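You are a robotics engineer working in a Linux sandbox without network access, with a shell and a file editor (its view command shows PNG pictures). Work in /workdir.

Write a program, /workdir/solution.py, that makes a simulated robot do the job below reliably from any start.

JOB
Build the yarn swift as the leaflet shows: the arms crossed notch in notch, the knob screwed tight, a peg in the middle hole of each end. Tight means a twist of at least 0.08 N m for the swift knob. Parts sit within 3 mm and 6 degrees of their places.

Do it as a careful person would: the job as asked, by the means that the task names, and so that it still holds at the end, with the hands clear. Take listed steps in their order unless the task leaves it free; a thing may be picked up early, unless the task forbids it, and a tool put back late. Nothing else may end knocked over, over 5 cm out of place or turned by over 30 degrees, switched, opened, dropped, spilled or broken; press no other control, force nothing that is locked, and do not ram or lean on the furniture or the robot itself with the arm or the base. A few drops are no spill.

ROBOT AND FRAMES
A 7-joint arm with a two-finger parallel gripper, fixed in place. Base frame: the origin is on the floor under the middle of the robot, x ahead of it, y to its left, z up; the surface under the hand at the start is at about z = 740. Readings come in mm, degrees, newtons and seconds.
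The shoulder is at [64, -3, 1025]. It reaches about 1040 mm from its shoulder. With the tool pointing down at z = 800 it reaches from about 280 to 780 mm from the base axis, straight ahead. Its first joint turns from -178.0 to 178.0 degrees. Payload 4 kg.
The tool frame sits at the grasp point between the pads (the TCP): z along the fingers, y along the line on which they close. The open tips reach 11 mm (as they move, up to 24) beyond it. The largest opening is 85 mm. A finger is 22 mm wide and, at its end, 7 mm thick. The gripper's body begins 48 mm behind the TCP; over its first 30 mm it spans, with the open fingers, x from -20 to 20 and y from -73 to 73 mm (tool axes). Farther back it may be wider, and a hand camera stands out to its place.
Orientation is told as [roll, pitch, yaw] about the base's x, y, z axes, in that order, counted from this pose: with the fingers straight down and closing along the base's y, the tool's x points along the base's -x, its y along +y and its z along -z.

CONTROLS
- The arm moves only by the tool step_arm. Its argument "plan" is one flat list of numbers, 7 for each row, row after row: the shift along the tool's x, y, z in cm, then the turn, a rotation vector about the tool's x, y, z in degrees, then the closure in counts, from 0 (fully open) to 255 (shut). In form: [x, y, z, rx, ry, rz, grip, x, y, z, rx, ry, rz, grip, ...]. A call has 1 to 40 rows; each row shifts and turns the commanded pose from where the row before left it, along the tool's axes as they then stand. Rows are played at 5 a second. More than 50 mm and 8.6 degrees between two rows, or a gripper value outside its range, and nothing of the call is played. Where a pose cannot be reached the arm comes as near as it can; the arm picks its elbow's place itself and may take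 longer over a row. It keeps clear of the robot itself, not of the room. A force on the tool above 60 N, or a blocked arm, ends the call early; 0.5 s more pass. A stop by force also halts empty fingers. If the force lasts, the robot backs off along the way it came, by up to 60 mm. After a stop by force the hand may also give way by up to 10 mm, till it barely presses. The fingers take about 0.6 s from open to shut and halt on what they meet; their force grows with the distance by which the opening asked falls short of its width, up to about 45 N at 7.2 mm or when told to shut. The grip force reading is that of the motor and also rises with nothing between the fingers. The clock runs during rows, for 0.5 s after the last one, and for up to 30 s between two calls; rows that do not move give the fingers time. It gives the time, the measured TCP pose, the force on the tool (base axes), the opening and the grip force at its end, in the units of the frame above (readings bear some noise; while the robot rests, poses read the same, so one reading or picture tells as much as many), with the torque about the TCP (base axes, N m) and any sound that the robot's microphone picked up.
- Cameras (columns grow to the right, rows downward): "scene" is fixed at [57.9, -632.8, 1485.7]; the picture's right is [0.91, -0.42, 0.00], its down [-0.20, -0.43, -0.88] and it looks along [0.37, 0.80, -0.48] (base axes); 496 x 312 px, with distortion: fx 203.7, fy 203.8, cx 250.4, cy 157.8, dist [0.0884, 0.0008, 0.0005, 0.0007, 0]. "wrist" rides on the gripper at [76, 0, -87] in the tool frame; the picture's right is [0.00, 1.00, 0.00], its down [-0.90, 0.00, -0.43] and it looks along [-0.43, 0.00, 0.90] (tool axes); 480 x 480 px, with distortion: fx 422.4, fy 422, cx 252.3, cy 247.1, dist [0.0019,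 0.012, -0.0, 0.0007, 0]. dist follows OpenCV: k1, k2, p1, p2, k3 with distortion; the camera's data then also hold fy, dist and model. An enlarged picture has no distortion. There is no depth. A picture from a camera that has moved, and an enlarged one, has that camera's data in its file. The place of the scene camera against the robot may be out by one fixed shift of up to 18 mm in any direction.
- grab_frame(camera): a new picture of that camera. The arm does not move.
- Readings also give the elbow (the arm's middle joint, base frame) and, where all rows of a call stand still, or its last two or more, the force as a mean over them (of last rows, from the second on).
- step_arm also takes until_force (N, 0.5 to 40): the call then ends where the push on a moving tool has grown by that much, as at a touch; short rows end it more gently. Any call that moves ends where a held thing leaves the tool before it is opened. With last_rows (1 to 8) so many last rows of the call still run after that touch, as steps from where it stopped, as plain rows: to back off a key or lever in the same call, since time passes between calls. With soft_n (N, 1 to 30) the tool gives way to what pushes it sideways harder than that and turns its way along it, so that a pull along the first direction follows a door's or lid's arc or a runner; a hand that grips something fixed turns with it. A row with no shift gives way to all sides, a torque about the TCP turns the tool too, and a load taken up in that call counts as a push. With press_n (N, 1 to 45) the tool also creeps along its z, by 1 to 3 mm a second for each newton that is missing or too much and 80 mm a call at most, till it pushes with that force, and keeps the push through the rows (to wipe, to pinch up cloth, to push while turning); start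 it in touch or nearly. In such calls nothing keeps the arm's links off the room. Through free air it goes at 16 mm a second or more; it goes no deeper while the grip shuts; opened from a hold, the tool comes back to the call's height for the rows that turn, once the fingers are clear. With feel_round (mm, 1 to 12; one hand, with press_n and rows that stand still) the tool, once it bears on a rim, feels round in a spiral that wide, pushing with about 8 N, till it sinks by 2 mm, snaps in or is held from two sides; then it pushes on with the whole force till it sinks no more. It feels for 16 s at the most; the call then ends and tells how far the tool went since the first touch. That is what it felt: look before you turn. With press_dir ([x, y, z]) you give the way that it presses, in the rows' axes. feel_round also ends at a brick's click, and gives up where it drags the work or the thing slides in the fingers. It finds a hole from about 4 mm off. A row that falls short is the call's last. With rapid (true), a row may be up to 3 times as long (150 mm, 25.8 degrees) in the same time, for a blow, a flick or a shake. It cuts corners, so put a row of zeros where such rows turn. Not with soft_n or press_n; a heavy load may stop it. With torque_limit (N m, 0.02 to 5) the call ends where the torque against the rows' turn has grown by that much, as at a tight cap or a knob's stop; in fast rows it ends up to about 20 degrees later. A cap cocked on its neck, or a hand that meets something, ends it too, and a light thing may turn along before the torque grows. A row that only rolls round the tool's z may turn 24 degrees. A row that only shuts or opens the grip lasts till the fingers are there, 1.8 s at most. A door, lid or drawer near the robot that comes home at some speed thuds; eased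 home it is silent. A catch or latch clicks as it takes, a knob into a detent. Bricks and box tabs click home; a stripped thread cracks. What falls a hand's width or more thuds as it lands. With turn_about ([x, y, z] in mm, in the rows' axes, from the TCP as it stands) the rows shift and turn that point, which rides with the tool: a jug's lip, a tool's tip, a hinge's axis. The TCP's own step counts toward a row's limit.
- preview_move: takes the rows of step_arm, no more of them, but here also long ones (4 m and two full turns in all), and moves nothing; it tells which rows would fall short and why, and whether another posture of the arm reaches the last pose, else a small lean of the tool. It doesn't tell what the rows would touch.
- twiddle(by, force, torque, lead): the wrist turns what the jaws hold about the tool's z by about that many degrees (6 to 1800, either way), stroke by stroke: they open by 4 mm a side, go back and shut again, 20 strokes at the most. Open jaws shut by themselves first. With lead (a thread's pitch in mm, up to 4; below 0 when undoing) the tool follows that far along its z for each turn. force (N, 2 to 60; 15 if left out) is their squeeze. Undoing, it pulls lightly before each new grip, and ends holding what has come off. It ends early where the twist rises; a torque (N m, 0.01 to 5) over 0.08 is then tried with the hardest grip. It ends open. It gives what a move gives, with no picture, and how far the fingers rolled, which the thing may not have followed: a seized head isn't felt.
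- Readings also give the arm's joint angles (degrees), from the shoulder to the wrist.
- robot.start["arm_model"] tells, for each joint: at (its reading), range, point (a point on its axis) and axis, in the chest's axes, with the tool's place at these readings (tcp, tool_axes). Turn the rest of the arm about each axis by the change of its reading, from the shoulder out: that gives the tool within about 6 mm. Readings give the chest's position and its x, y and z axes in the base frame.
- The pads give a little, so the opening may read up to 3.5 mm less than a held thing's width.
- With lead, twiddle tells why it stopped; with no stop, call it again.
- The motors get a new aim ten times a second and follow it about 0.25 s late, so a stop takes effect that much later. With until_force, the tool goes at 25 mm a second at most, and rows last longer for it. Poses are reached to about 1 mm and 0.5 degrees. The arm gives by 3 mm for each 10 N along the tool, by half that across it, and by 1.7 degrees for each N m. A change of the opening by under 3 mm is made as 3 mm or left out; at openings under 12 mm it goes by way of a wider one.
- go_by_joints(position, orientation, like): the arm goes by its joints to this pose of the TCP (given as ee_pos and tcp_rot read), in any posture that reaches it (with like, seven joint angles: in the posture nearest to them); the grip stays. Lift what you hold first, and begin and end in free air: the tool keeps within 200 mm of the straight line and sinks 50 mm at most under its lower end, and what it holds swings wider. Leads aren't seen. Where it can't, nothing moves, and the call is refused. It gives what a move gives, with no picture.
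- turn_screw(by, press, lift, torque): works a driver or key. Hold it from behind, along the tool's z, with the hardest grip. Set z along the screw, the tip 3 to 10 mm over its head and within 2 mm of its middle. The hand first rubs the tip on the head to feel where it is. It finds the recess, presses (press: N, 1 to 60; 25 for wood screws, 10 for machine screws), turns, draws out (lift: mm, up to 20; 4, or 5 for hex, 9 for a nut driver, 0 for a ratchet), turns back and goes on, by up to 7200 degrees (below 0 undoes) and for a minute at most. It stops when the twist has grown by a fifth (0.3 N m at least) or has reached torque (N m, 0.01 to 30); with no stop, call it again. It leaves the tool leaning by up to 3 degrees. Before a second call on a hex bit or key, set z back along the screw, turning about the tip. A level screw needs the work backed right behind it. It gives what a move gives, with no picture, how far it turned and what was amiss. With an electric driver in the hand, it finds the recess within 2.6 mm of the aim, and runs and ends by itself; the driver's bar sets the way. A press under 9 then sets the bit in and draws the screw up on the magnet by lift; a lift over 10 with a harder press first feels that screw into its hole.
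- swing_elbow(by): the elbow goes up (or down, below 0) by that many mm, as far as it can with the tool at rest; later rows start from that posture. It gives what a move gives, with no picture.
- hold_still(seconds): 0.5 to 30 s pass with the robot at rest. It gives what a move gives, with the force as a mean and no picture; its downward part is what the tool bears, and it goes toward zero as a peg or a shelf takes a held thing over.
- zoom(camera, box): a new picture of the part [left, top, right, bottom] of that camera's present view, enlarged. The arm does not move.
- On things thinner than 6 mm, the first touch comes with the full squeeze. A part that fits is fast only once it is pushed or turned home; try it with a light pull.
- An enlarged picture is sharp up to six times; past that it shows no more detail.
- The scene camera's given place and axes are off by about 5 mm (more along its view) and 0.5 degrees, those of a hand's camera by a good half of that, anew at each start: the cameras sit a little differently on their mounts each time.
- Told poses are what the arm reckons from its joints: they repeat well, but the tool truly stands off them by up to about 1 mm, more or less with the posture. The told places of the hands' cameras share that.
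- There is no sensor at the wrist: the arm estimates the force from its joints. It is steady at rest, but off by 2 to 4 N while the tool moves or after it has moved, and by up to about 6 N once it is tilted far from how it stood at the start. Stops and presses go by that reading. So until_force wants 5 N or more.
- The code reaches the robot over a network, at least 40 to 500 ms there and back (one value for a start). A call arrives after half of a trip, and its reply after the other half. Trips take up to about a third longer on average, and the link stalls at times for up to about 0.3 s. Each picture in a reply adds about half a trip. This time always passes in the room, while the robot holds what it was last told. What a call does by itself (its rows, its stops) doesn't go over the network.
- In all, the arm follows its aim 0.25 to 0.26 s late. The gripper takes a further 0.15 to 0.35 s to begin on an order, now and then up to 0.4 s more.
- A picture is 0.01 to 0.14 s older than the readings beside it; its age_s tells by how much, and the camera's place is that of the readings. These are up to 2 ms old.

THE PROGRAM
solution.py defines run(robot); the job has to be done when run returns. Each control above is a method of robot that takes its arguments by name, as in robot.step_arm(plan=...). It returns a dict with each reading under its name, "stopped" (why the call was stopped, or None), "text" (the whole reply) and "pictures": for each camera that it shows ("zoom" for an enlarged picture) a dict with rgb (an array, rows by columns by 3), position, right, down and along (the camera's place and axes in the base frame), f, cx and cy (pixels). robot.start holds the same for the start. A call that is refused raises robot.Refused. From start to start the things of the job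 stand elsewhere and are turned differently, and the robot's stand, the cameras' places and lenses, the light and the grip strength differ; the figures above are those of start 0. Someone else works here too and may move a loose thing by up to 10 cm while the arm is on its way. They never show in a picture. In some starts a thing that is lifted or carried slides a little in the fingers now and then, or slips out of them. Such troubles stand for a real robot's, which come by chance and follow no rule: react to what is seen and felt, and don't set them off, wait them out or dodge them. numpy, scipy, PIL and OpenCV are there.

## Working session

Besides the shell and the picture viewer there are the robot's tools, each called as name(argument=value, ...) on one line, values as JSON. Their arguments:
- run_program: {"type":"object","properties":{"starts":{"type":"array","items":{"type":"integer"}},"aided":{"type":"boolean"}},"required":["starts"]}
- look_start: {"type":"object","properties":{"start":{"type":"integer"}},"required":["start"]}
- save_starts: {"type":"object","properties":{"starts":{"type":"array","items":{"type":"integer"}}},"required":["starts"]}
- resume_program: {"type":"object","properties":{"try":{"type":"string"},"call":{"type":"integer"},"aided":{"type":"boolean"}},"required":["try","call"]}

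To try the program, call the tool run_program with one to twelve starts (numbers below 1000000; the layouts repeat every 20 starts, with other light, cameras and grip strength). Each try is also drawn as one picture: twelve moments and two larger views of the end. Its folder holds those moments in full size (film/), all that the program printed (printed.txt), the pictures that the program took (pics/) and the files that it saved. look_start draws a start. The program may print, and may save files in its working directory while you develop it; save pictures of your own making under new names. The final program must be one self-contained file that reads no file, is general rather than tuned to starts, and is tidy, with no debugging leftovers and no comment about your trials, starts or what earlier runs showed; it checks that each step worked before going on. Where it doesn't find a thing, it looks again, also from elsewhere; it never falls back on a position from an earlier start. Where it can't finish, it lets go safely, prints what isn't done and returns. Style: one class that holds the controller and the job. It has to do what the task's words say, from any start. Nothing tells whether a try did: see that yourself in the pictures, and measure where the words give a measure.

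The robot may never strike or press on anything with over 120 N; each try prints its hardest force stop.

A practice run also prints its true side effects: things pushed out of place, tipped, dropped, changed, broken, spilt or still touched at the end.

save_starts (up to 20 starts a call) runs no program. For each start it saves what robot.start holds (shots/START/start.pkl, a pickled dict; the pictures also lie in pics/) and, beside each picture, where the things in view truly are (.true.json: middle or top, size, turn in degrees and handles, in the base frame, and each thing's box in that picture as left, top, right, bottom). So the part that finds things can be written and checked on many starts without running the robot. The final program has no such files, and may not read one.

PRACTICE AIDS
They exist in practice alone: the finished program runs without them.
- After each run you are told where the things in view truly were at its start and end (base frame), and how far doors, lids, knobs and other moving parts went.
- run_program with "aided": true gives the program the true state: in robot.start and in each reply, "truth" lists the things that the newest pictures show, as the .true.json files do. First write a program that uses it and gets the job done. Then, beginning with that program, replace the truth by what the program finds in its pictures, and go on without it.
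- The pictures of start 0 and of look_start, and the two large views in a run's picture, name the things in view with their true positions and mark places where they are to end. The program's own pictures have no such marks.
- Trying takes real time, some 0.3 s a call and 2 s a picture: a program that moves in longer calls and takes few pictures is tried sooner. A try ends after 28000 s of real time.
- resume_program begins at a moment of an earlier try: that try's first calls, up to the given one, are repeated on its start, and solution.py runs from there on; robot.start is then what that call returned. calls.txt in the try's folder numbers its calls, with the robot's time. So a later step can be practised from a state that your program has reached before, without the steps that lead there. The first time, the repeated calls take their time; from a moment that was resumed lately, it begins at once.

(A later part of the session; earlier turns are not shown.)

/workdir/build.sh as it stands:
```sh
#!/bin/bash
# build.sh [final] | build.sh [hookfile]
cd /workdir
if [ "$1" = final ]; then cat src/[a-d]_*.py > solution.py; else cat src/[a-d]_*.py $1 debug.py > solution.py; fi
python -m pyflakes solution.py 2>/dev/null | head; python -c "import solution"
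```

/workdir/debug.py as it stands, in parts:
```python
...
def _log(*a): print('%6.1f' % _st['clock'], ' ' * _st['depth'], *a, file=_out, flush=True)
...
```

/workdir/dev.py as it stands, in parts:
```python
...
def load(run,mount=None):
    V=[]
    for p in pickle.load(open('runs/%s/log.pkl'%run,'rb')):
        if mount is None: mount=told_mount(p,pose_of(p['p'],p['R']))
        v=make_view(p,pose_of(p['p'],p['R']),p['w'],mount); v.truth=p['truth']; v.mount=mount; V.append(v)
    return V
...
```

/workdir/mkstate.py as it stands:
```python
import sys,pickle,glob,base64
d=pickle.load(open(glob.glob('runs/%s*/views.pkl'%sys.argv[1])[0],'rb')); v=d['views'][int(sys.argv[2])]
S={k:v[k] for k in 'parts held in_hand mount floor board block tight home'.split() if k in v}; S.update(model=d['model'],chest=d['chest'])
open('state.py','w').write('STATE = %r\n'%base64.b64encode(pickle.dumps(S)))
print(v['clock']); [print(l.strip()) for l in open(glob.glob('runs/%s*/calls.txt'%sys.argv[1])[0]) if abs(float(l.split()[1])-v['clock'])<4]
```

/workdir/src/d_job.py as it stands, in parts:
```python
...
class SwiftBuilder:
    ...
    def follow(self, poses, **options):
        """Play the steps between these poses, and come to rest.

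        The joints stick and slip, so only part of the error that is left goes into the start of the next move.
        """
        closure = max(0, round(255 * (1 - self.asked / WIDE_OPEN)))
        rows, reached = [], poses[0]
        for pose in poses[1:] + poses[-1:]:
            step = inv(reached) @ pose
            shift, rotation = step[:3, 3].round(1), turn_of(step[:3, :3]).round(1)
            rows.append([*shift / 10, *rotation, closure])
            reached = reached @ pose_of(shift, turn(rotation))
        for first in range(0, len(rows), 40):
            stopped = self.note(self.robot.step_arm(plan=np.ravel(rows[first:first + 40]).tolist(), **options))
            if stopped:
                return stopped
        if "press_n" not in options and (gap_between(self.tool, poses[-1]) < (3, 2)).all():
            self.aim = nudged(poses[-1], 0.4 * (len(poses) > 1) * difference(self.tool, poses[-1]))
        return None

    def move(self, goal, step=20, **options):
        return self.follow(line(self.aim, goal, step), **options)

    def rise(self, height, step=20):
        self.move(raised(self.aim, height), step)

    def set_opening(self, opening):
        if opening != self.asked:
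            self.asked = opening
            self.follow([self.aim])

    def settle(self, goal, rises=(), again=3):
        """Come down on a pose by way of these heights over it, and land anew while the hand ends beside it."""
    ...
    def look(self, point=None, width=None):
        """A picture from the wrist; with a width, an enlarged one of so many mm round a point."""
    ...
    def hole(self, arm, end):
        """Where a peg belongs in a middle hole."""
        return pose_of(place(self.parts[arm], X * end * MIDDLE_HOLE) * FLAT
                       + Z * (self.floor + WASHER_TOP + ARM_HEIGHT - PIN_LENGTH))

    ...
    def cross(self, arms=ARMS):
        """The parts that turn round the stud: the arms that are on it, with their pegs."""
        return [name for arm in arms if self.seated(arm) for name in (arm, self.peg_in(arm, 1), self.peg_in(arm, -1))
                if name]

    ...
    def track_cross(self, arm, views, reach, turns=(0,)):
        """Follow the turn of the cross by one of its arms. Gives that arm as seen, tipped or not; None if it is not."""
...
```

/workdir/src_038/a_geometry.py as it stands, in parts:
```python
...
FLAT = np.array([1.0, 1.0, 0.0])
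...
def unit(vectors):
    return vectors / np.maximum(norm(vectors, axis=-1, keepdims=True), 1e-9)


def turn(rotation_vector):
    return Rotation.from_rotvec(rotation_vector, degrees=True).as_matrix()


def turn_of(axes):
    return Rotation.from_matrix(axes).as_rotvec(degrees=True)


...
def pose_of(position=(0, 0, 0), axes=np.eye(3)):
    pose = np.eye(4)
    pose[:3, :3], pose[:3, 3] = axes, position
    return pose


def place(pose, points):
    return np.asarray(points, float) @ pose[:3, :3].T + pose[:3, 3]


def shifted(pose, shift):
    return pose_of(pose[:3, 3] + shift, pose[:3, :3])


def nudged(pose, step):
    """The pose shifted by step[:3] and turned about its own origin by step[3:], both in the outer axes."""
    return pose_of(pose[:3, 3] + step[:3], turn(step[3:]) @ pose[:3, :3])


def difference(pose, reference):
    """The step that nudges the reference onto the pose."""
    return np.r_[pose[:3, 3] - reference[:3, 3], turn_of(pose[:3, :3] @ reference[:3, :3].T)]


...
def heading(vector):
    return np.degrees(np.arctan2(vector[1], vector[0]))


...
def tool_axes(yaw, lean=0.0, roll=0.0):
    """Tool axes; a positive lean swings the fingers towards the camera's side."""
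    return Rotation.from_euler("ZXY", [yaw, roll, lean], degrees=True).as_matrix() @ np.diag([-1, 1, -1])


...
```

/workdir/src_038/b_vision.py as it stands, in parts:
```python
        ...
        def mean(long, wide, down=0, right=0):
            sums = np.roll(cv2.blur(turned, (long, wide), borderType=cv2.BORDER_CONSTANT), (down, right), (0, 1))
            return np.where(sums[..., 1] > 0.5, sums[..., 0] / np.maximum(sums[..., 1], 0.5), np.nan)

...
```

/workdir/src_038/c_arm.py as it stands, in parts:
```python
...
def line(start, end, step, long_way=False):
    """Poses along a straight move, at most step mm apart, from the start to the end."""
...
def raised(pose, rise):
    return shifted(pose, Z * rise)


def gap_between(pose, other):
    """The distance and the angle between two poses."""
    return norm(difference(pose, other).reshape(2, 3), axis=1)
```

```bash
cd /workdir && sed -i 's/turn_of(step\[:3, :3\]).round(1)/turn_of(step[:3, :3]).round(2)/' src/d_job.py && grep -n "LOOK" runs/039_start11/log.txt | awk '$2>425 && $2<447' | cut -c1-100; cat > h_x.py <<'E'
LIMIT=9000
def HOOK(b):
    b.set_opening(20); aim=[b.tool]
    def go(g,step=20,**k):
        poses=line(aim[0],g,step) if not isinstance(g,list) else [aim[0]]+g
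        b.follow(poses,**k); reached=poses[0]
        for pose in poses[1:] + poses[-1:]:
            s=inv(reached)@pose; reached=reached@pose_of(s[:3,3].round(1),turn(turn_of(s[:3,:3]).round(2)))
        aim[0]=reached
    out={}
    for name,g in (('far',pose_of((693,424,879),tool_axes(-135,15))),('right',pose_of((693,213,879),tool_axes(-135,15))),('left',pose_of((480,424,879),tool_axes(-135,15))),('near',pose_of((480,212,879),tool_axes(135,15)))):
        go(raised(aim[0],max(0,930-aim[0][2,3]))); go(raised(g,51)); u=unit((g[:3,3]-(586,318,0))*FLAT); M=np.c_[u,np.cross(Z,u),Z]
        for rep in range(6):
          for tag,dz,step in (('1x1',1,20),('2x3',2,.9),('2x1',2,20),('3.3x1',3.3,20)):
            go(nudged(g,np.r_[np.random.normal(size=2)*2,12,0,0,0]),5); E=[]
            for gg in [raised(g,6),raised(g,3)]+[raised(g,-dz*k) for k in range(1+round(10/dz))]:
                go(gg,step); d=inv(gg)@b.tool; tip=place(b.tool,[-18.6,0,69.5])-place(gg,[-18.6,0,69.5]); E.append(np.r_[difference(b.tool,gg)[:3]@M,tip@M])
            out.setdefault((name,tag),[]).append(E)
    _pk.dump(out,open('servo.pkl','wb'))
    return True
E

```

```text
259: 439.4    LOOK 43 <586.5 318.8 836.7|-155.3 0.0 0.3> 
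267: 445.7     LOOK 44 <415.4 493.5 894.0|-104.8 14.9 -0.2> 
```

```bash
cd /workdir && python mkstate.py 039_start11 43 | tail -4; ./build.sh "state.py h_x.py"
```

```text
141 439.4 s twiddle
142 439.4 s grab_frame
143 441.1 s step_arm
144 442.3 s step_arm
```

resume_program(try="039_start11", call=143, aided=true)

```text
start 11: the program ran to its end; ended at 1544 s after 946 calls; force stops 0; side effects: none; picture: runs/049_start11/film.png
truly, at the start (base frame, mm): swift arm middle [466.0, 197.0, 758.0], turned -45.0 degrees; swift arm middle [506.0, 238.0, 758.0], turned -45.0 degrees; swift peg middle [367.0, 445.0, 802.0], turned -45.0 degrees; swift peg middle [324.0, 487.0, 802.0], turned -45.0 degrees; swift peg middle [416.0, 494.0, 802.0], turned -45.0 degrees; swift peg middle [374.0, 537.0, 802.0], turned -45.0 degrees; swift knob middle [726.0, 93.0, 762.0], turned 144.0 degrees; yarn swift project board middle [561.0, 293.0, 752.0], turned -45.0 degrees; swift foot middle [586.0, 318.0, 785.0], turned -45.0 degrees
truly, at the end (base frame, mm): swift arm middle [586.0, 318.0, 798.0], turned -45.0 degrees; swift arm middle [586.0, 318.0, 798.0], turned 45.0 degrees; swift peg middle [367.0, 445.0, 802.0], turned -45.0 degrees; swift peg middle [324.0, 487.0, 802.0], turned -45.0 degrees; swift peg middle [416.0, 494.0, 802.0], turned -45.0 degrees; swift peg middle [374.0, 537.0, 802.0], turned -45.0 degrees; swift knob middle [586.0, 318.0, 822.0], turned -133.0 degrees; yarn swift project board middle [561.0, 293.0, 752.0], turned -45.0 degrees; swift foot middle [586.0, 318.0, 785.0], turned -45.0 degrees; yarn swift leaflet middle [772.0, 542.0, 873.0], turned -41.0 degrees
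```

```bash
cd /workdir && cat > an_servo.py <<'E'
import pickle,glob,numpy as np,sys
np.set_printoptions(precision=1,suppress=True,linewidth=200)
o=pickle.load(open(sorted(glob.glob('runs/*/servo.pkl'))[-1],'rb'))
for (n,t),E in o.items():
    E=np.array(E); r=E[:,:,3]; m=np.mean([np.array(v)[:,2:,3].mean() for k,v in o.items() if k[0]==n])
    print('%-5s %-6s mean %5.2f sd %.2f (tcp %.2f) t sd %.2f z sd %.2f'%(n,t,r[:,2:].mean()-m,r[:,2:].std(),E[:,2:,0].std(),E[:,2:,4].std(),E[:,2:,5].std()),'maxdev from first',np.abs(r[:,3:]-r[:,2:3]).max(1),'from mean',np.abs(r[:,3:]-m).max(1))
    if t=='2x1':
        for x in r-m: print('        ',x)
E
python an_servo.py
```

```text
far   1x1    mean -0.10 sd 0.19 (tcp 0.19) t sd 0.22 z sd 0.31 maxdev from first [0.3 0.1 0.8 0.3 0.4 0.2] from mean [0.5 0.2 0.6 0.3 0.4 0.2]
far   2x3    mean  0.07 sd 0.29 (tcp 0.28) t sd 0.24 z sd 0.26 maxdev from first [0.2 0.8 1.  0.5 0.6 0.9] from mean [0.3 0.5 0.4 0.3 0.7 0.5]
far   2x1    mean -0.05 sd 0.20 (tcp 0.19) t sd 0.24 z sd 0.26 maxdev from first [0.2 0.4 0.2 0.3 0.2 0.8] from mean [0.4 0.3 0.2 0.3 0.2 0.4]
         [ 0.1 -0.  -0.2 -0.2 -0.4 -0.1 -0.1 -0. ]
         [-0.   0.  -0.4 -0.3 -0.2 -0.2  0.  -0.2]
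         [0.  0.1 0.3 0.1 0.2 0.2 0.  0.1]
         [-0.2 -0.4 -0.  -0.3  0.2  0.1  0.  -0.1]
         [-0.7 -0.  -0.  -0.1 -0.2  0.2  0.2 -0. ]
         [-0.  -0.2 -0.5 -0.4 -0.   0.   0.2  0.3]
far   3.3x1  mean  0.08 sd 0.18 (tcp 0.16) t sd 0.14 z sd 0.23 maxdev from first [0.1 0.1 0.4 0.4 0.4 0.5] from mean [0.3 0.2 0.3 0.3 0.4 0.1]
right 1x1    mean -0.15 sd 0.18 (tcp 0.18) t sd 0.15 z sd 0.25 maxdev from first [0.5 0.4 0.1 0.2 0.3 0.2] from mean [0.3 0.6 0.2 0.3 0.4 0.3]
right 2x3    mean  0.07 sd 0.18 (tcp 0.18) t sd 0.27 z sd 0.21 maxdev from first [0.3 0.4 0.4 0.6 0.1 0.6] from mean [0.3 0.3 0.3 0.3 0.1 0.5]
right 2x1    mean -0.07 sd 0.21 (tcp 0.20) t sd 0.20 z sd 0.20 maxdev from first [0.2 0.3 0.4 0.3 0.4 0.2] from mean [0.2 0.3 0.5 0.4 0.5 0.4]
         [-0.2 -0.2 -0.   0.1  0.2  0.1  0.1  0.1]
         [-0.2 -0.  -0.   0.1  0.2 -0.1 -0.   0.3]
         [-0.7  0.1 -0.1 -0.  -0.1 -0.1 -0.5 -0.2]
         [-0.1 -0.2  0.1  0.1 -0.   0.4 -0.  -0.1]
         [-0.2 -0.4 -0.1 -0.3 -0.4 -0.5 -0.4 -0.2]
         [ 0.1 -0.1 -0.1 -0.1 -0.1 -0.3 -0.1 -0.4]
right 3.3x1  mean  0.15 sd 0.20 (tcp 0.20) t sd 0.18 z sd 0.24 maxdev from first [0.3 0.5 0.3 0.4 0.1 0.2] from mean [0.1 0.3 0.3 0.6 0.3 0.5]
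left  1x1    mean -0.06 sd 0.30 (tcp 0.30) t sd 0.22 z sd 0.32 maxdev from first [0.2 0.4 1.  0.5 0.2 1.3] from mean [0.3 0.4 0.8 0.2 0.6 0.6]
left  2x3    mean  0.00 sd 0.39 (tcp 0.39) t sd 0.23 z sd 0.26 maxdev from first [0.7 1.1 0.4 1.2 0.4 0.1] from mean [0.6 0.6 0.2 0.7 0.6 0.4]
left  2x1    mean  0.02 sd 0.28 (tcp 0.28) t sd 0.19 z sd 0.15 maxdev from first [0.3 0.2 0.3 0.2 0.4 0.2] from mean [0.4 0.5 0.4 0.2 0.4 0.3]
         [-0.4 -0.4 -0.4 -0.1 -0.3 -0.2 -0.3 -0.4]
         [0.3 0.1 0.3 0.5 0.1 0.5 0.4 0.4]
         [-0.3 -0.6 -0.4 -0.3 -0.4 -0.1 -0.2 -0.3]
         [ 0.3  0.1  0.  -0.1 -0.1  0.   0.2  0.1]
         [0.1 0.2 0.  0.2 0.1 0.2 0.4 0.4]
         [ 0.   0.3  0.1 -0.1  0.2  0.1  0.1  0.3]
left  3.3x1  mean  0.03 sd 0.22 (tcp 0.22) t sd 0.26 z sd 0.26 maxdev from first [0.3 0.2 0.3 0.2 0.6 0.2] from mean [0.3 0.1 0.2 0.3 0.3 0.4]
near  1x1    mean  0.15 sd 0.23 (tcp 0.23) t sd 0.15 z sd 0.31 maxdev from first [0.4 0.5 0.2 0.4 0.3 0.4] from mean [0.5 0.7 0.3 0.4 0.4 0.5]
near  2x3    mean -0.15 sd 0.21 (tcp 0.21) t sd 0.20 z sd 0.22 maxdev from first [1.1 0.3 0.3 0.4 0.3 0.2] from mean [0.5 0.4 0.5 0.3 0.2 0.2]
near  2x1    mean -0.09 sd 0.20 (tcp 0.20) t sd 0.25 z sd 0.21 maxdev from first [0.3 0.3 0.6 0.6 0.6 0.1] from mean [0.4 0.3 0.3 0.3 0.2 0.3]
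         [-0.5 -0.2 -0.1  0.  -0.2 -0.4 -0.2 -0.4]
         [ 0.5 -0.  -0.  -0.3 -0.2 -0.2 -0.2 -0.1]
         [ 0.1 -0.1 -0.2  0.  -0.   0.1  0.2  0.3]
         [-0.6 -0.3  0.3 -0.2 -0.  -0.3 -0.1 -0.1]
         [-0.6  0.3  0.5  0.1  0.1 -0.2 -0.2 -0.2]
         [-0.2 -0.2 -0.2 -0.1 -0.3 -0.1 -0.1 -0.2]
near  3.3x1  mean  0.10 sd 0.29 (tcp 0.29) t sd 0.28 z sd 0.20 maxdev from first [0.3 1.1 0.2 0.1 0.3 0.5] from mean [0.3 0.5 0.4 0.4 0.3 0.1]
```

```bash
cd /workdir && python mkstate.py 039_start11 108 >/dev/null; cat > h_x.py <<'E'
LIMIT=5000
def TT(b):
    d=b.robot.grab_frame(camera='wrist'); _st['truth']=d.get('truth') or _st['truth']
    A=[t for t in d['truth'] if t['name']=='swift arm']; P=[t for t in d['truth'] if t['name']=='swift peg' and t['centre'][2]!=802]
    return ' '.join('%d/%d'%(t['yaw'],min(t['tilt'],180-t['tilt'])) for t in A)+'|'+' '.join('%d/%d/%d'%(t['centre'][2]-845,t['tilt'],t['yaw']) for t in P), P
def HOOK(b):
    name=b.held; b.held=None; arm='lower arm'
    TT(b); b.set_opening(b.opening+5); b.parts[name]=b.hole(arm,1)
    for z in np.repeat([4,5,6,7,8,9,10,11],5):
        b.set_opening(38)
        if b.track_cross(arm,[b.look()],4) is None:
            b.rise(70); b.robot.hold_still(seconds=3)
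            if b.track_cross(arm,[b.look()],8,range(-30,31,4)) is None: break
        b.parts[name]=b.hole(arm,1); s,P=TT(b)
        if not any(norm(np.array(p['centre'])-place(b.parts[name],52*Z))<5 for p in P): break
        u=unit((b.parts[name]-b.parts['foot'])[:3,3]*FLAT); t=np.cross(Z,u)
        g=pose_of(b.parts[name][:3,3]+Z*72,tool_axes(heading(u)+90,15))
        if gap_between(b.tool,g)[0]>20: b.move(raised(g,70))
        b.settle(g,again=2); b.set_opening(0); z0=b.tool[2,3]
        b.held,b.in_hand=name,inv(b.tool)@b.parts[name]
        for h in np.r_[np.arange(2,z,2),z]:
            for tr in range(4):
                b.move(raised(g,h)); m=b.track_cross(arm,[b.look(place(b.parts[name],Z*14),115)],3); m=place(m,(150,0,9)); d=b.parts[name][:3,3]-m
                if abs(m[2]-b.floor-58)<.6: break
                _log('RES   tip %.1f r %.1f'%(m[2]-b.floor-58,d@u)); g=shifted(g,-u*.25); b.move(raised(g,h-2))
        s2=TT(b)[0]; b.held=None; dz=b.tool[2,3]-z0; b.set_opening(b.opening+5); s3=TT(b)[0]; b.robot.hold_still(seconds=1)
        _log('RES z %4.1f m %4.1f'%(dz,m[2]-b.floor-58),' ',s2,'>',s3,'>',TT(b)[0])
    return True
E
./build.sh "state.py h_x.py"
```

```text
(no output)
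```

resume_program(try="039_start11", call=265, aided=true)

```text
start 11: the program ran to its end; ended at 720 s after 226 calls; force stops 0; side effects: none; picture: runs/050_start11/film.png
truly, at the start (base frame, mm): swift arm middle [466.0, 197.0, 758.0], turned -45.0 degrees; swift arm middle [506.0, 238.0, 758.0], turned -45.0 degrees; swift peg middle [367.0, 445.0, 802.0], turned -45.0 degrees; swift peg middle [324.0, 487.0, 802.0], turned -45.0 degrees; swift peg middle [416.0, 494.0, 802.0], turned -45.0 degrees; swift peg middle [374.0, 537.0, 802.0], turned -45.0 degrees; swift knob middle [726.0, 93.0, 762.0], turned 144.0 degrees; yarn swift project board middle [561.0, 293.0, 752.0], turned -45.0 degrees; swift foot middle [586.0, 318.0, 785.0], turned -45.0 degrees
truly, at the end (base frame, mm): swift arm middle [586.0, 318.0, 798.0], turned -35.0 degrees; swift arm middle [586.0, 318.0, 798.0], turned 55.0 degrees; swift peg middle [921.0, 34.0, 748.0], turned -102.0 degrees; swift peg middle [324.0, 487.0, 802.0], turned -45.0 degrees; swift peg middle [649.0, 339.0, 791.0], turned 12.0 degrees; swift peg middle [507.0, 467.0, 757.0], turned -55.0 degrees; swift knob middle [586.0, 318.0, 822.0], turned -133.0 degrees; swift foot middle [586.0, 318.0, 785.0], turned -45.0 degrees; yarn swift project board middle [561.0, 293.0, 752.0], turned -45.0 degrees; yarn swift leaflet middle [772.0, 542.0, 873.0], turned -41.0 degrees
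```

```bash
cd /workdir && grep "RES\|thud\|Error" $(ls -d runs/*_start11 | tail -1)/log.txt | cut -c13-190 | head -60
```

```text
z  3.8 m -0.0   -45/0 45/0|0/0/-77 0/0/-77 4/0/-59 > -45/0 45/0|0/0/-77 0/0/-77 0/0/-57 > -45/0 45/0|0/0/-77 0/0/-77 0/0/-57
z  4.0 m  0.1   -45/0 45/0|0/0/-77 0/0/-77 4/0/-57 > -45/0 45/0|0/0/-77 0/0/-77 0/0/-57 > -45/0 45/0|0/0/-77 0/0/-77 0/0/-57
z  4.0 m -0.1   -45/0 45/0|0/0/-77 0/0/-77 4/0/-57 > -45/0 45/0|0/0/-77 0/0/-77 0/0/-58 > -45/0 45/0|0/0/-77 0/0/-77 0/0/-58
z  3.5 m  0.1   -45/0 45/0|0/0/-77 0/0/-77 3/0/-58 > -45/0 45/0|0/0/-77 0/0/-77 0/0/-58 > -45/0 45/0|0/0/-77 0/0/-77 0/0/-58
z  4.1 m  0.0   -45/0 45/0|0/0/-77 0/0/-77 4/0/-58 > -45/0 45/0|0/0/-77 0/0/-77 0/0/-58 > -45/0 45/0|0/0/-77 0/0/-77 0/0/-58
z  5.4 m -0.0   -44/0 45/0|0/0/-77 0/0/-77 5/0/-58 > -44/0 45/0|0/0/-77 0/0/-77 0/0/-57 > -44/0 45/0|0/0/-77 0/0/-77 0/0/-57
z  4.9 m -0.0   -44/0 45/0|0/0/-77 0/0/-77 5/0/-57 > -44/0 45/0|0/0/-77 0/0/-77 0/0/-57 > -44/0 45/0|0/0/-77 0/0/-77 0/0/-57
z  4.8 m -0.0   -44/0 45/0|0/0/-77 0/0/-77 5/0/-57 > -44/0 45/0|0/0/-77 0/0/-77 0/0/-57 > -44/0 45/0|0/0/-77 0/0/-77 0/0/-57
z  3.9 m  0.0   -44/0 45/0|0/0/-77 0/0/-77 4/0/-57 > -44/0 45/0|0/0/-77 0/0/-77 0/0/-57 > -44/0 45/0|0/0/-77 0/0/-77 0/0/-57
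  tip 1.2 r -0.2
z  4.2 m  0.3   -45/0 45/0|0/0/-77 0/0/-77 4/0/-57 > -45/0 45/0|0/0/-77 0/0/-77 0/0/-57 > -45/0 45/0|0/0/-77 0/0/-77 0/0/-57
z  6.4 m  0.1   -44/0 45/0|0/0/-77 0/0/-77 6/0/-57 > -44/0 45/0|0/0/-77 0/0/-77 0/0/-57 > -44/0 45/0|0/0/-77 0/0/-77 0/0/-57
z  6.5 m  0.1   -44/0 45/0|0/0/-77 0/0/-77 6/0/-57 > -44/0 45/0|0/0/-77 0/0/-77 0/0/-57 > -44/0 45/0|0/0/-77 0/0/-77 0/0/-57
z  6.6 m  0.1   -44/0 45/0|0/0/-77 0/0/-77 6/0/-57 > -38/2 50/1|67/150/-124 9/9/-156 -4/2/-64 > -35/0 55/0|-97/90/-102 -54/137/12 -88/90/-55
```

```bash
cd /workdir && wc -l src/*.py && cat src/a_geometry.py && cat build.sh && ls
```

```text
  317 src/a_geometry.py
  260 src/b_vision.py
   63 src/c_arm.py
 1008 src/d_job.py
 1648 total
"""Build the yarn swift: lower arm, upper arm, knob, then a peg in each middle hole.

Lengths are in mm and angles in degrees. A pose is a 4 x 4 matrix. Parts are found by fitting the outlines of
their models to the pictures of the wrist camera, which is first calibrated on the parts themselves.
"""
from copy import copy
from itertools import combinations, product
from types import SimpleNamespace

import cv2
import numpy as np
from numpy.linalg import inv, norm
from scipy.ndimage import gaussian_filter1d
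from scipy.optimize import least_squares
from scipy.spatial.transform import Rotation

X, Y, Z = np.eye(3)
FLAT = np.array([1.0, 1.0, 0.0])

# The bench. The board's frame lies under the foot, with x along the arms and y towards the leaflet.
TABLE, BOARD_THICKNESS = 740.0, 9.0
BOARD_EDGES = np.array([[-340.0, -205.0], [340.0, 135.0]])
BLOCK_SIZE, BLOCK_HEIGHT, PEG_SPACINGS = np.array([110.0, 120.0]), 15.0, (60.0, 70.0)
LEAFLET_DISTANCE, LEAFLET_SLOPE = 212.0, 0.27

# An arm: origin in its middle, x along it, the notch towards +z. Boxes are (low corner, high corner).
ARM_LENGTH, ARM_WIDTH, ARM_HEIGHT, NOTCH = 400.0, 26.0, 18.0, 27.0
ARM_BOXES = np.array([[[-200, -13, -9], [-NOTCH / 2, 13, 9]],
                      [[-NOTCH / 2, -13, -9], [NOTCH / 2, 13, 0]],
                      [[NOTCH / 2, -13, -9], [200, 13, 9]]])
OPEN_HOLES, MIDDLE_HOLE = (-185.0, -115.0, 115.0, 185.0), 150.0
HOLE_RADIUS, BORE_RADIUS = 5.4, 4.5

# Turned parts: (radius, height) from the bottom of the axis to its top.
PROFILES = {
    "foot": np.array([(0, 0), (65, 0), (65, 10), (26, 22), (17, 36), (16, 40), (4, 40), (3.2, 72), (0, 72)]),
    "knob": np.array([(0, 0), (13, 0), (14.8, 1.8), (14.8, 18), (14, 21), (11, 24), (5, 26), (0, 26)]),
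    "peg": np.array([(0, 0), (3.5, 0), (4.9, 2), (4.9, 14), (8.5, 14), (8.5, 17), (8, 20), (8, 88), (6.5, 92),
                     (6.5, 94), (9, 97), (9, 101), (6, 104), (0, 104)]),
}
WASHER_RADIUS, WASHER_TOP, STUD_TOP = 16.0, 40.0, 72.0
PIN_LENGTH, PEG_LENGTH = 14.0, 104.0
KNOB_HEIGHT, KNOB_SEAT, THREAD_PITCH = 26.0, 60.0, 1.25

ARMS = ("lower arm", "upper arm")
PEGS = ("first peg", "second peg", "third peg", "fourth peg")
HOLES = list(product(ARMS, (1, -1)))

# The openings with which the hand comes down on a part, and the heights along a turned part at which it may grip.
OPENINGS, TIGHT_OPENINGS = {"arm": 48.0, "knob": 50.0, "peg": 38.0}, {"arm": 31.0, "knob": 35.0, "peg": 24.0}
GRIP_HEIGHTS = {"knob": (13.0,), "peg": (72.0, 80.0, 45.0)}
WIDE_OPEN, HOVER = 85.0, 70.0
# How far the hand may lean on a part that it fits, so that the camera sees the part's place.
WORKING_LEANS = {"arm": (-22, 22), "knob": (-2, 2), "peg": (8, 32)}
KNOB_TORQUE, SKEW_LIMIT = 0.18, 3.0
# A peg that rubs on the stud's side of its hole wedges, so it is aimed a little outward. It goes in by these depths.
PEG_OUTSET, PEG_DEPTHS = 0.12, (-4, -1, 1, 2.5, 4.5, 7.5, 10.5, 13)
# How far a hole may sink before its peg counts as rubbing, and how far the arms can turn against each other.
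TIP_LIMIT, NOTCH_PLAY = 1.0, 2.0

# How each part's colour stands out, as weights on log red, green and blue.
TINTS = {"arm": (1, 0, -1), "foot": (-1, 1, 0), "knob": (0.5, -1, 0.5), "peg": (1, -0.8, -0.2)}
# What marks an edge: weights on the step in the part's colour, in brightness and in anything.
RIMS = {"arm": (1, 0, 0.3), "foot": (1, 0, 0.3), "knob": (1, 0, 0.5), "peg": (0.5, 0, 0.7)}
HOLE, BRIGHTER, CREASE = (0.3, 1, 0.2), (0, 1, 0), (0, 0, 1)
# The share of its outline that a picture must bear out for a part to be taken as there, or as worth a closer look.
GOOD_FIT, FAIR_FIT = 0.58, 0.35


# ---------------------------------------------------------------- poses

def unit(vectors):
    return vectors / np.maximum(norm(vectors, axis=-1, keepdims=True), 1e-9)


def turn(rotation_vector):
    return Rotation.from_rotvec(rotation_vector, degrees=True).as_matrix()


def turn_of(axes):
    return Rotation.from_matrix(axes).as_rotvec(degrees=True)


def kind_of(name):
    return name.split()[-1]


def pose_of(position=(0, 0, 0), axes=np.eye(3)):
    pose = np.eye(4)
    pose[:3, :3], pose[:3, 3] = axes, position
    return pose


def place(pose, points):
    return np.asarray(points, float) @ pose[:3, :3].T + pose[:3, 3]


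def shifted(pose, shift):
    return pose_of(pose[:3, 3] + shift, pose[:3, :3])


def nudged(pose, step):
    """The pose shifted by step[:3] and turned about its own origin by step[3:], both in the outer axes."""
    return pose_of(pose[:3, 3] + step[:3], turn(step[3:]) @ pose[:3, :3])


def difference(pose, reference):
    """The step that nudges the reference onto the pose."""
    return np.r_[pose[:3, 3] - reference[:3, 3], turn_of(pose[:3, :3] @ reference[:3, :3].T)]


def wrap(angle):
    return (angle + 180) % 360 - 180


def heading(vector):
    return np.degrees(np.arctan2(vector[1], vector[0]))


def direction(angle):
    return turn(Z * angle) @ X


def angle_between(a, b):
    return np.degrees(np.arctan2(norm(np.cross(a, b)), a @ b))


def swing(a, b):
    """The least turn that takes direction a to direction b."""
    return turn(unit(np.cross(a, b) + 1e-8 * X) * angle_between(a, b))


def tool_axes(yaw, lean=0.0, roll=0.0):
    """Tool axes; a positive lean swings the fingers towards the camera's side."""
    return Rotation.from_euler("ZXY", [yaw, roll, lean], degrees=True).as_matrix() @ np.diag([-1, 1, -1])


def tool_angles(axes):
    yaw, roll, lean = Rotation.from_matrix(axes @ np.diag([-1, 1, -1])).as_euler("ZXY", degrees=True)
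    return np.array([yaw, lean, roll])


# ---------------------------------------------------------------- solids

def fingertip_reach(opening):
    """How far the tips stand beyond the TCP; the fingers swing on 57 mm links."""
    return 24 - 57 + np.sqrt(57 ** 2 - (opening / 2 - 5) ** 2)


def hand_boxes(opening):
    """Fingers, links, body and camera in the tool frame."""
    half, tip = opening / 2, fingertip_reach(opening)
    finger = np.array([[[-11, half, tip - 38], [11, half + 8, tip]],
                       [[-8, half + 6, tip - 55], [8, half + 15, tip - 13]],
                       [[-14, half + 3, tip - 58], [14, half + 24, tip - 34]],
                       [[-20, half / 2 + 12, -80], [20, half / 2 + 52, tip - 50]]])
    other = np.sort(finger * [1, -1, 1], axis=1)
    body = [[[-20, -45, -80], [20, 45, -48]], [[-42, -48, -310], [42, 48, -78]]]
    camera = [[[40, -35, -130], [102, 35, -86]]]
    return np.concatenate([finger, other, body, camera])


def box_corners(boxes):
    return np.array([corner for box in boxes for corner in product(*box.T)], float)


def box_distance(boxes, points):
    """Signed distance of points from a set of boxes."""
    out = np.abs(points[..., None, :] - boxes.mean(axis=1)) - np.ptp(boxes, axis=1) / 2
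    return (norm(np.maximum(out, 0), axis=-1) + np.minimum(out.max(axis=-1), 0)).min(axis=-1)


def distance(kind, points):
    """Signed distance, roughly, of points in a part's frame from that part."""
    if kind == "arm":
        return box_distance(ARM_BOXES, points)
    radii, heights = PROFILES[kind][1:-1].T
    sideways = norm(points[..., :2], axis=-1) - np.interp(points[..., 2], heights, radii)
    return np.maximum(sideways, np.abs(points[..., 2] - heights[-1] / 2) - heights[-1] / 2)


def spaced(start, end, step):
    """Evenly spaced points between two points, the ends left out."""
    count = max(1, round(norm(np.subtract(end, start)) / step))
    return start + (np.arange(count)[:, None] + 0.5) / count * np.subtract(end, start)


def ring(count):
    angles = 2 * np.pi * (np.arange(count) + 0.5) / count
    return np.c_[np.cos(angles), np.sin(angles), np.zeros(count)]


def box_points(boxes, step):
    return np.array([point for low, high in boxes for point in product(
        *[np.linspace(a, b, 2 + int((b - a) / step)) for a, b in zip(low, high)])])


def surface(kind):
    """Points that cover a part, in its frame."""
    if kind == "arm":
        return box_points(ARM_BOXES, 8)
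    profile = PROFILES[kind]
    steps = np.concatenate([profile[1:-1]] + [spaced(a, b, 7) for a, b in zip(profile, profile[1:])])
    return np.concatenate([ring(8 + int(radius)) * radius + Z * height for radius, height in steps])


SURFACES = {kind: surface(kind) for kind in TINTS}
MIDDLES = {kind: (points.min(axis=0) + points.max(axis=0)) / 2 * Z for kind, points in SURFACES.items()}


def resting(kind, axes, point):
    """A part in this turn, with its middle over a point and its lowest place at the point's height."""
    depth = ((SURFACES[kind] - MIDDLES[kind]) @ axes[2]).min()
    return pose_of(point - Z * depth - axes @ MIDDLES[kind], axes)


def tilt_of(pose):
    return angle_between(pose[:3, 2], Z)


def lookalikes(kind, pose):
    """A pose, and the others in which the part has much the same outline."""
    middle = pose_of(MIDDLES[kind])
    angles = {"foot": (0,), "arm": (0, 180, 90, 270)}.get(kind, (0, 180))
    return [pose @ middle @ pose_of(axes=turn(X * angle)) @ inv(middle) for angle in angles]


def levelled(kind, pose, ground):
    """The nearest pose in which a part rests on level ground of this height."""
    axis = pose[:3, 2]
    axes = swing(axis, Z * np.sign(axis[2]) if abs(axis[2]) > 0.7 else axis * FLAT) @ pose[:3, :3]
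    if kind == "arm":
        axes = swing(axes[:, 0], axes[:, 0] * FLAT) @ axes
    return resting(kind, axes, place(pose, MIDDLES[kind]) * FLAT + Z * ground)


def gap_of(kind, pose, other_kind, other):
    """Roughly how far apart two parts are."""
    return distance(kind, place(inv(pose) @ other, SURFACES[other_kind])).min()


# ---------------------------------------------------------------- outlines

def edge_set(points, tangents, outwards, mark, weight=1.0):
    """Rows of point, tangent, outward direction, edge mark and weight."""
    columns = np.broadcast_arrays(points, tangents, outwards, np.array(mark))
    return np.c_[np.hstack(columns), np.full(len(points), weight)]


def circle_edges(centre, radius, count, mark, outward=1):
    spokes = ring(count)
    return edge_set(centre + radius * spokes, np.cross(Z, spokes), outward * spokes, mark)


def arm_outline(eye):
    """The edges of an arm that show from a viewpoint in its frame."""
    edges = []
    for index, box in enumerate(ARM_BOXES):
        for along, first, second in ((0, 1, 2), (1, 0, 2), (2, 0, 1)):
            if index == 1 and along != 0:
                continue
            for i, j in product((0, 1), repeat=2):
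                ends = box.copy()
                ends[:, first], ends[:, second] = box[i, first], box[j, second]
                normals = np.eye(3)[[first, second]] * [[2 * i - 1], [2 * j - 1]]
                facing = normals @ (eye - ends[0])
                if facing[0] * facing[1] < 0:
                    points = spaced(ends[0], ends[1], 6 if along == 0 else 3)
                    in_notch = along != 0 and abs(ends[0, 0]) < NOTCH
                    if in_notch and ends[:, 2].min() < 0:
                        continue
                    edges.append(edge_set(points, np.eye(3)[along], normals.sum(axis=0),
                                          CREASE if in_notch else RIMS["arm"], 0.5 if facing.max() > -facing.min() else 0.15))
    if abs(eye[2]) > 0.3 * abs(eye[1]) + ARM_HEIGHT:
        face = np.sign(eye[2]) * ARM_HEIGHT / 2
        edges += [circle_edges(np.array([s, 0, face]), HOLE_RADIUS, 24, HOLE, -1) for s in OPEN_HOLES]
        edges.append(circle_edges(Z * min(face, 0), BORE_RADIUS, 24, HOLE, -1))
    return np.concatenate(edges)


def turned_outline(kind, eye):
    """The silhouette of a turned part, and its sharpest creases, from a viewpoint in its frame."""
    profile = PROFILES[kind]
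    slopes = unit(np.diff(profile, axis=0))
    normals = np.c_[slopes[:, 1], -slopes[:, 0]]
    edges = [circle_edges(Z * (WASHER_TOP - 0.5), WASHER_RADIUS, 100, BRIGHTER)] if kind == "foot" else []
    for k in range(1, len(profile) - 1):
        (radius, height), before, after = profile[k], normals[k - 1], normals[k]
        if before[0] * after[1] - before[1] * after[0] <= 0:
            continue
        spokes = ring(int(24 + 2 * radius))
        points = radius * spokes + Z * height
        faces = [spokes * normal[0] + Z * normal[1] for normal in (before, after)]
        front = [((eye - points) * face).sum(axis=1) > 0 for face in faces]
        parts = points, np.cross(Z, spokes), faces[0] + faces[1]
        if k == len(profile) - 2 and kind != "knob" and front[1].all():
            edges.append(edge_set(*parts, CREASE))
        elif kind != "foot" or radius == profile[:, 0].max():
            edges.append(edge_set(*parts, RIMS[kind], 0.3 if kind == "foot" else 1)[front[0] != front[1]])
    for start, end, slope, normal in zip(profile, profile[1:], slopes, normals):
        if normal[0] < 0.1 or kind == "foot" or norm(eye[:2]) < 1:
            continue
        cosine = (start[0] - normal[1] / normal[0] * (eye[2] - start[1])) / norm(eye[:2])
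        if abs(cosine) < 1:
            steps = spaced(start, end, 2.5)
            for side in (-1, 1):
                spoke = direction(heading(eye) + side * np.degrees(np.arccos(cosine)))
                edges.append(edge_set(steps[:, :1] * spoke + steps[:, 1:] * Z, slope[0] * spoke + slope[1] * Z,
                                      normal[0] * spoke + normal[1] * Z, RIMS[kind]))
    return np.concatenate(edges)


def outline(kind, eye):
    """Edges as rows of edge_set, without those that the part itself hides."""
    edges = arm_outline(eye) if kind == "arm" else turned_outline(kind, eye)
    rays = edges[:, None, :3] + unit(eye - edges[:, None, :3]) * np.geomspace(2, 100, 20)[:, None]
    return edges[distance(kind, rays).min(axis=1) > -0.2]
#!/bin/bash
# build.sh [final] | build.sh [hookfile]
cd /workdir
if [ "$1" = final ]; then cat src/[a-d]_*.py > solution.py; else cat src/[a-d]_*.py $1 debug.py > solution.py; fi
python -m pyflakes solution.py 2>/dev/null | head; python -c "import solution"
an_peg.py
an_peg2.py
an_peg3.py
an_servo.py
an_settle.py
base.py
build.sh
debug.py
dev.py
ea.py
ed.py
es.sh
exp_carry.py
exp_drop.py
exp_rel.py
exp_rock.py
g1.py
g2.py
h_none.py
h_servo.py
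h_x.py
last.sh
log.txt
mkstate.py
mo.py
model.py
mont.py
pics
prof.py
runs
shots
solution.py
src
src_031
src_036
src_038
start0
state.py
t.py
t2.py
t3.py
t4.py
t5.py
t6.py
t7.py
t_cal.py
t_det.py
t_z.py
t_z2.py
t_z3.py
t_z4.py
v
vis0.py
```

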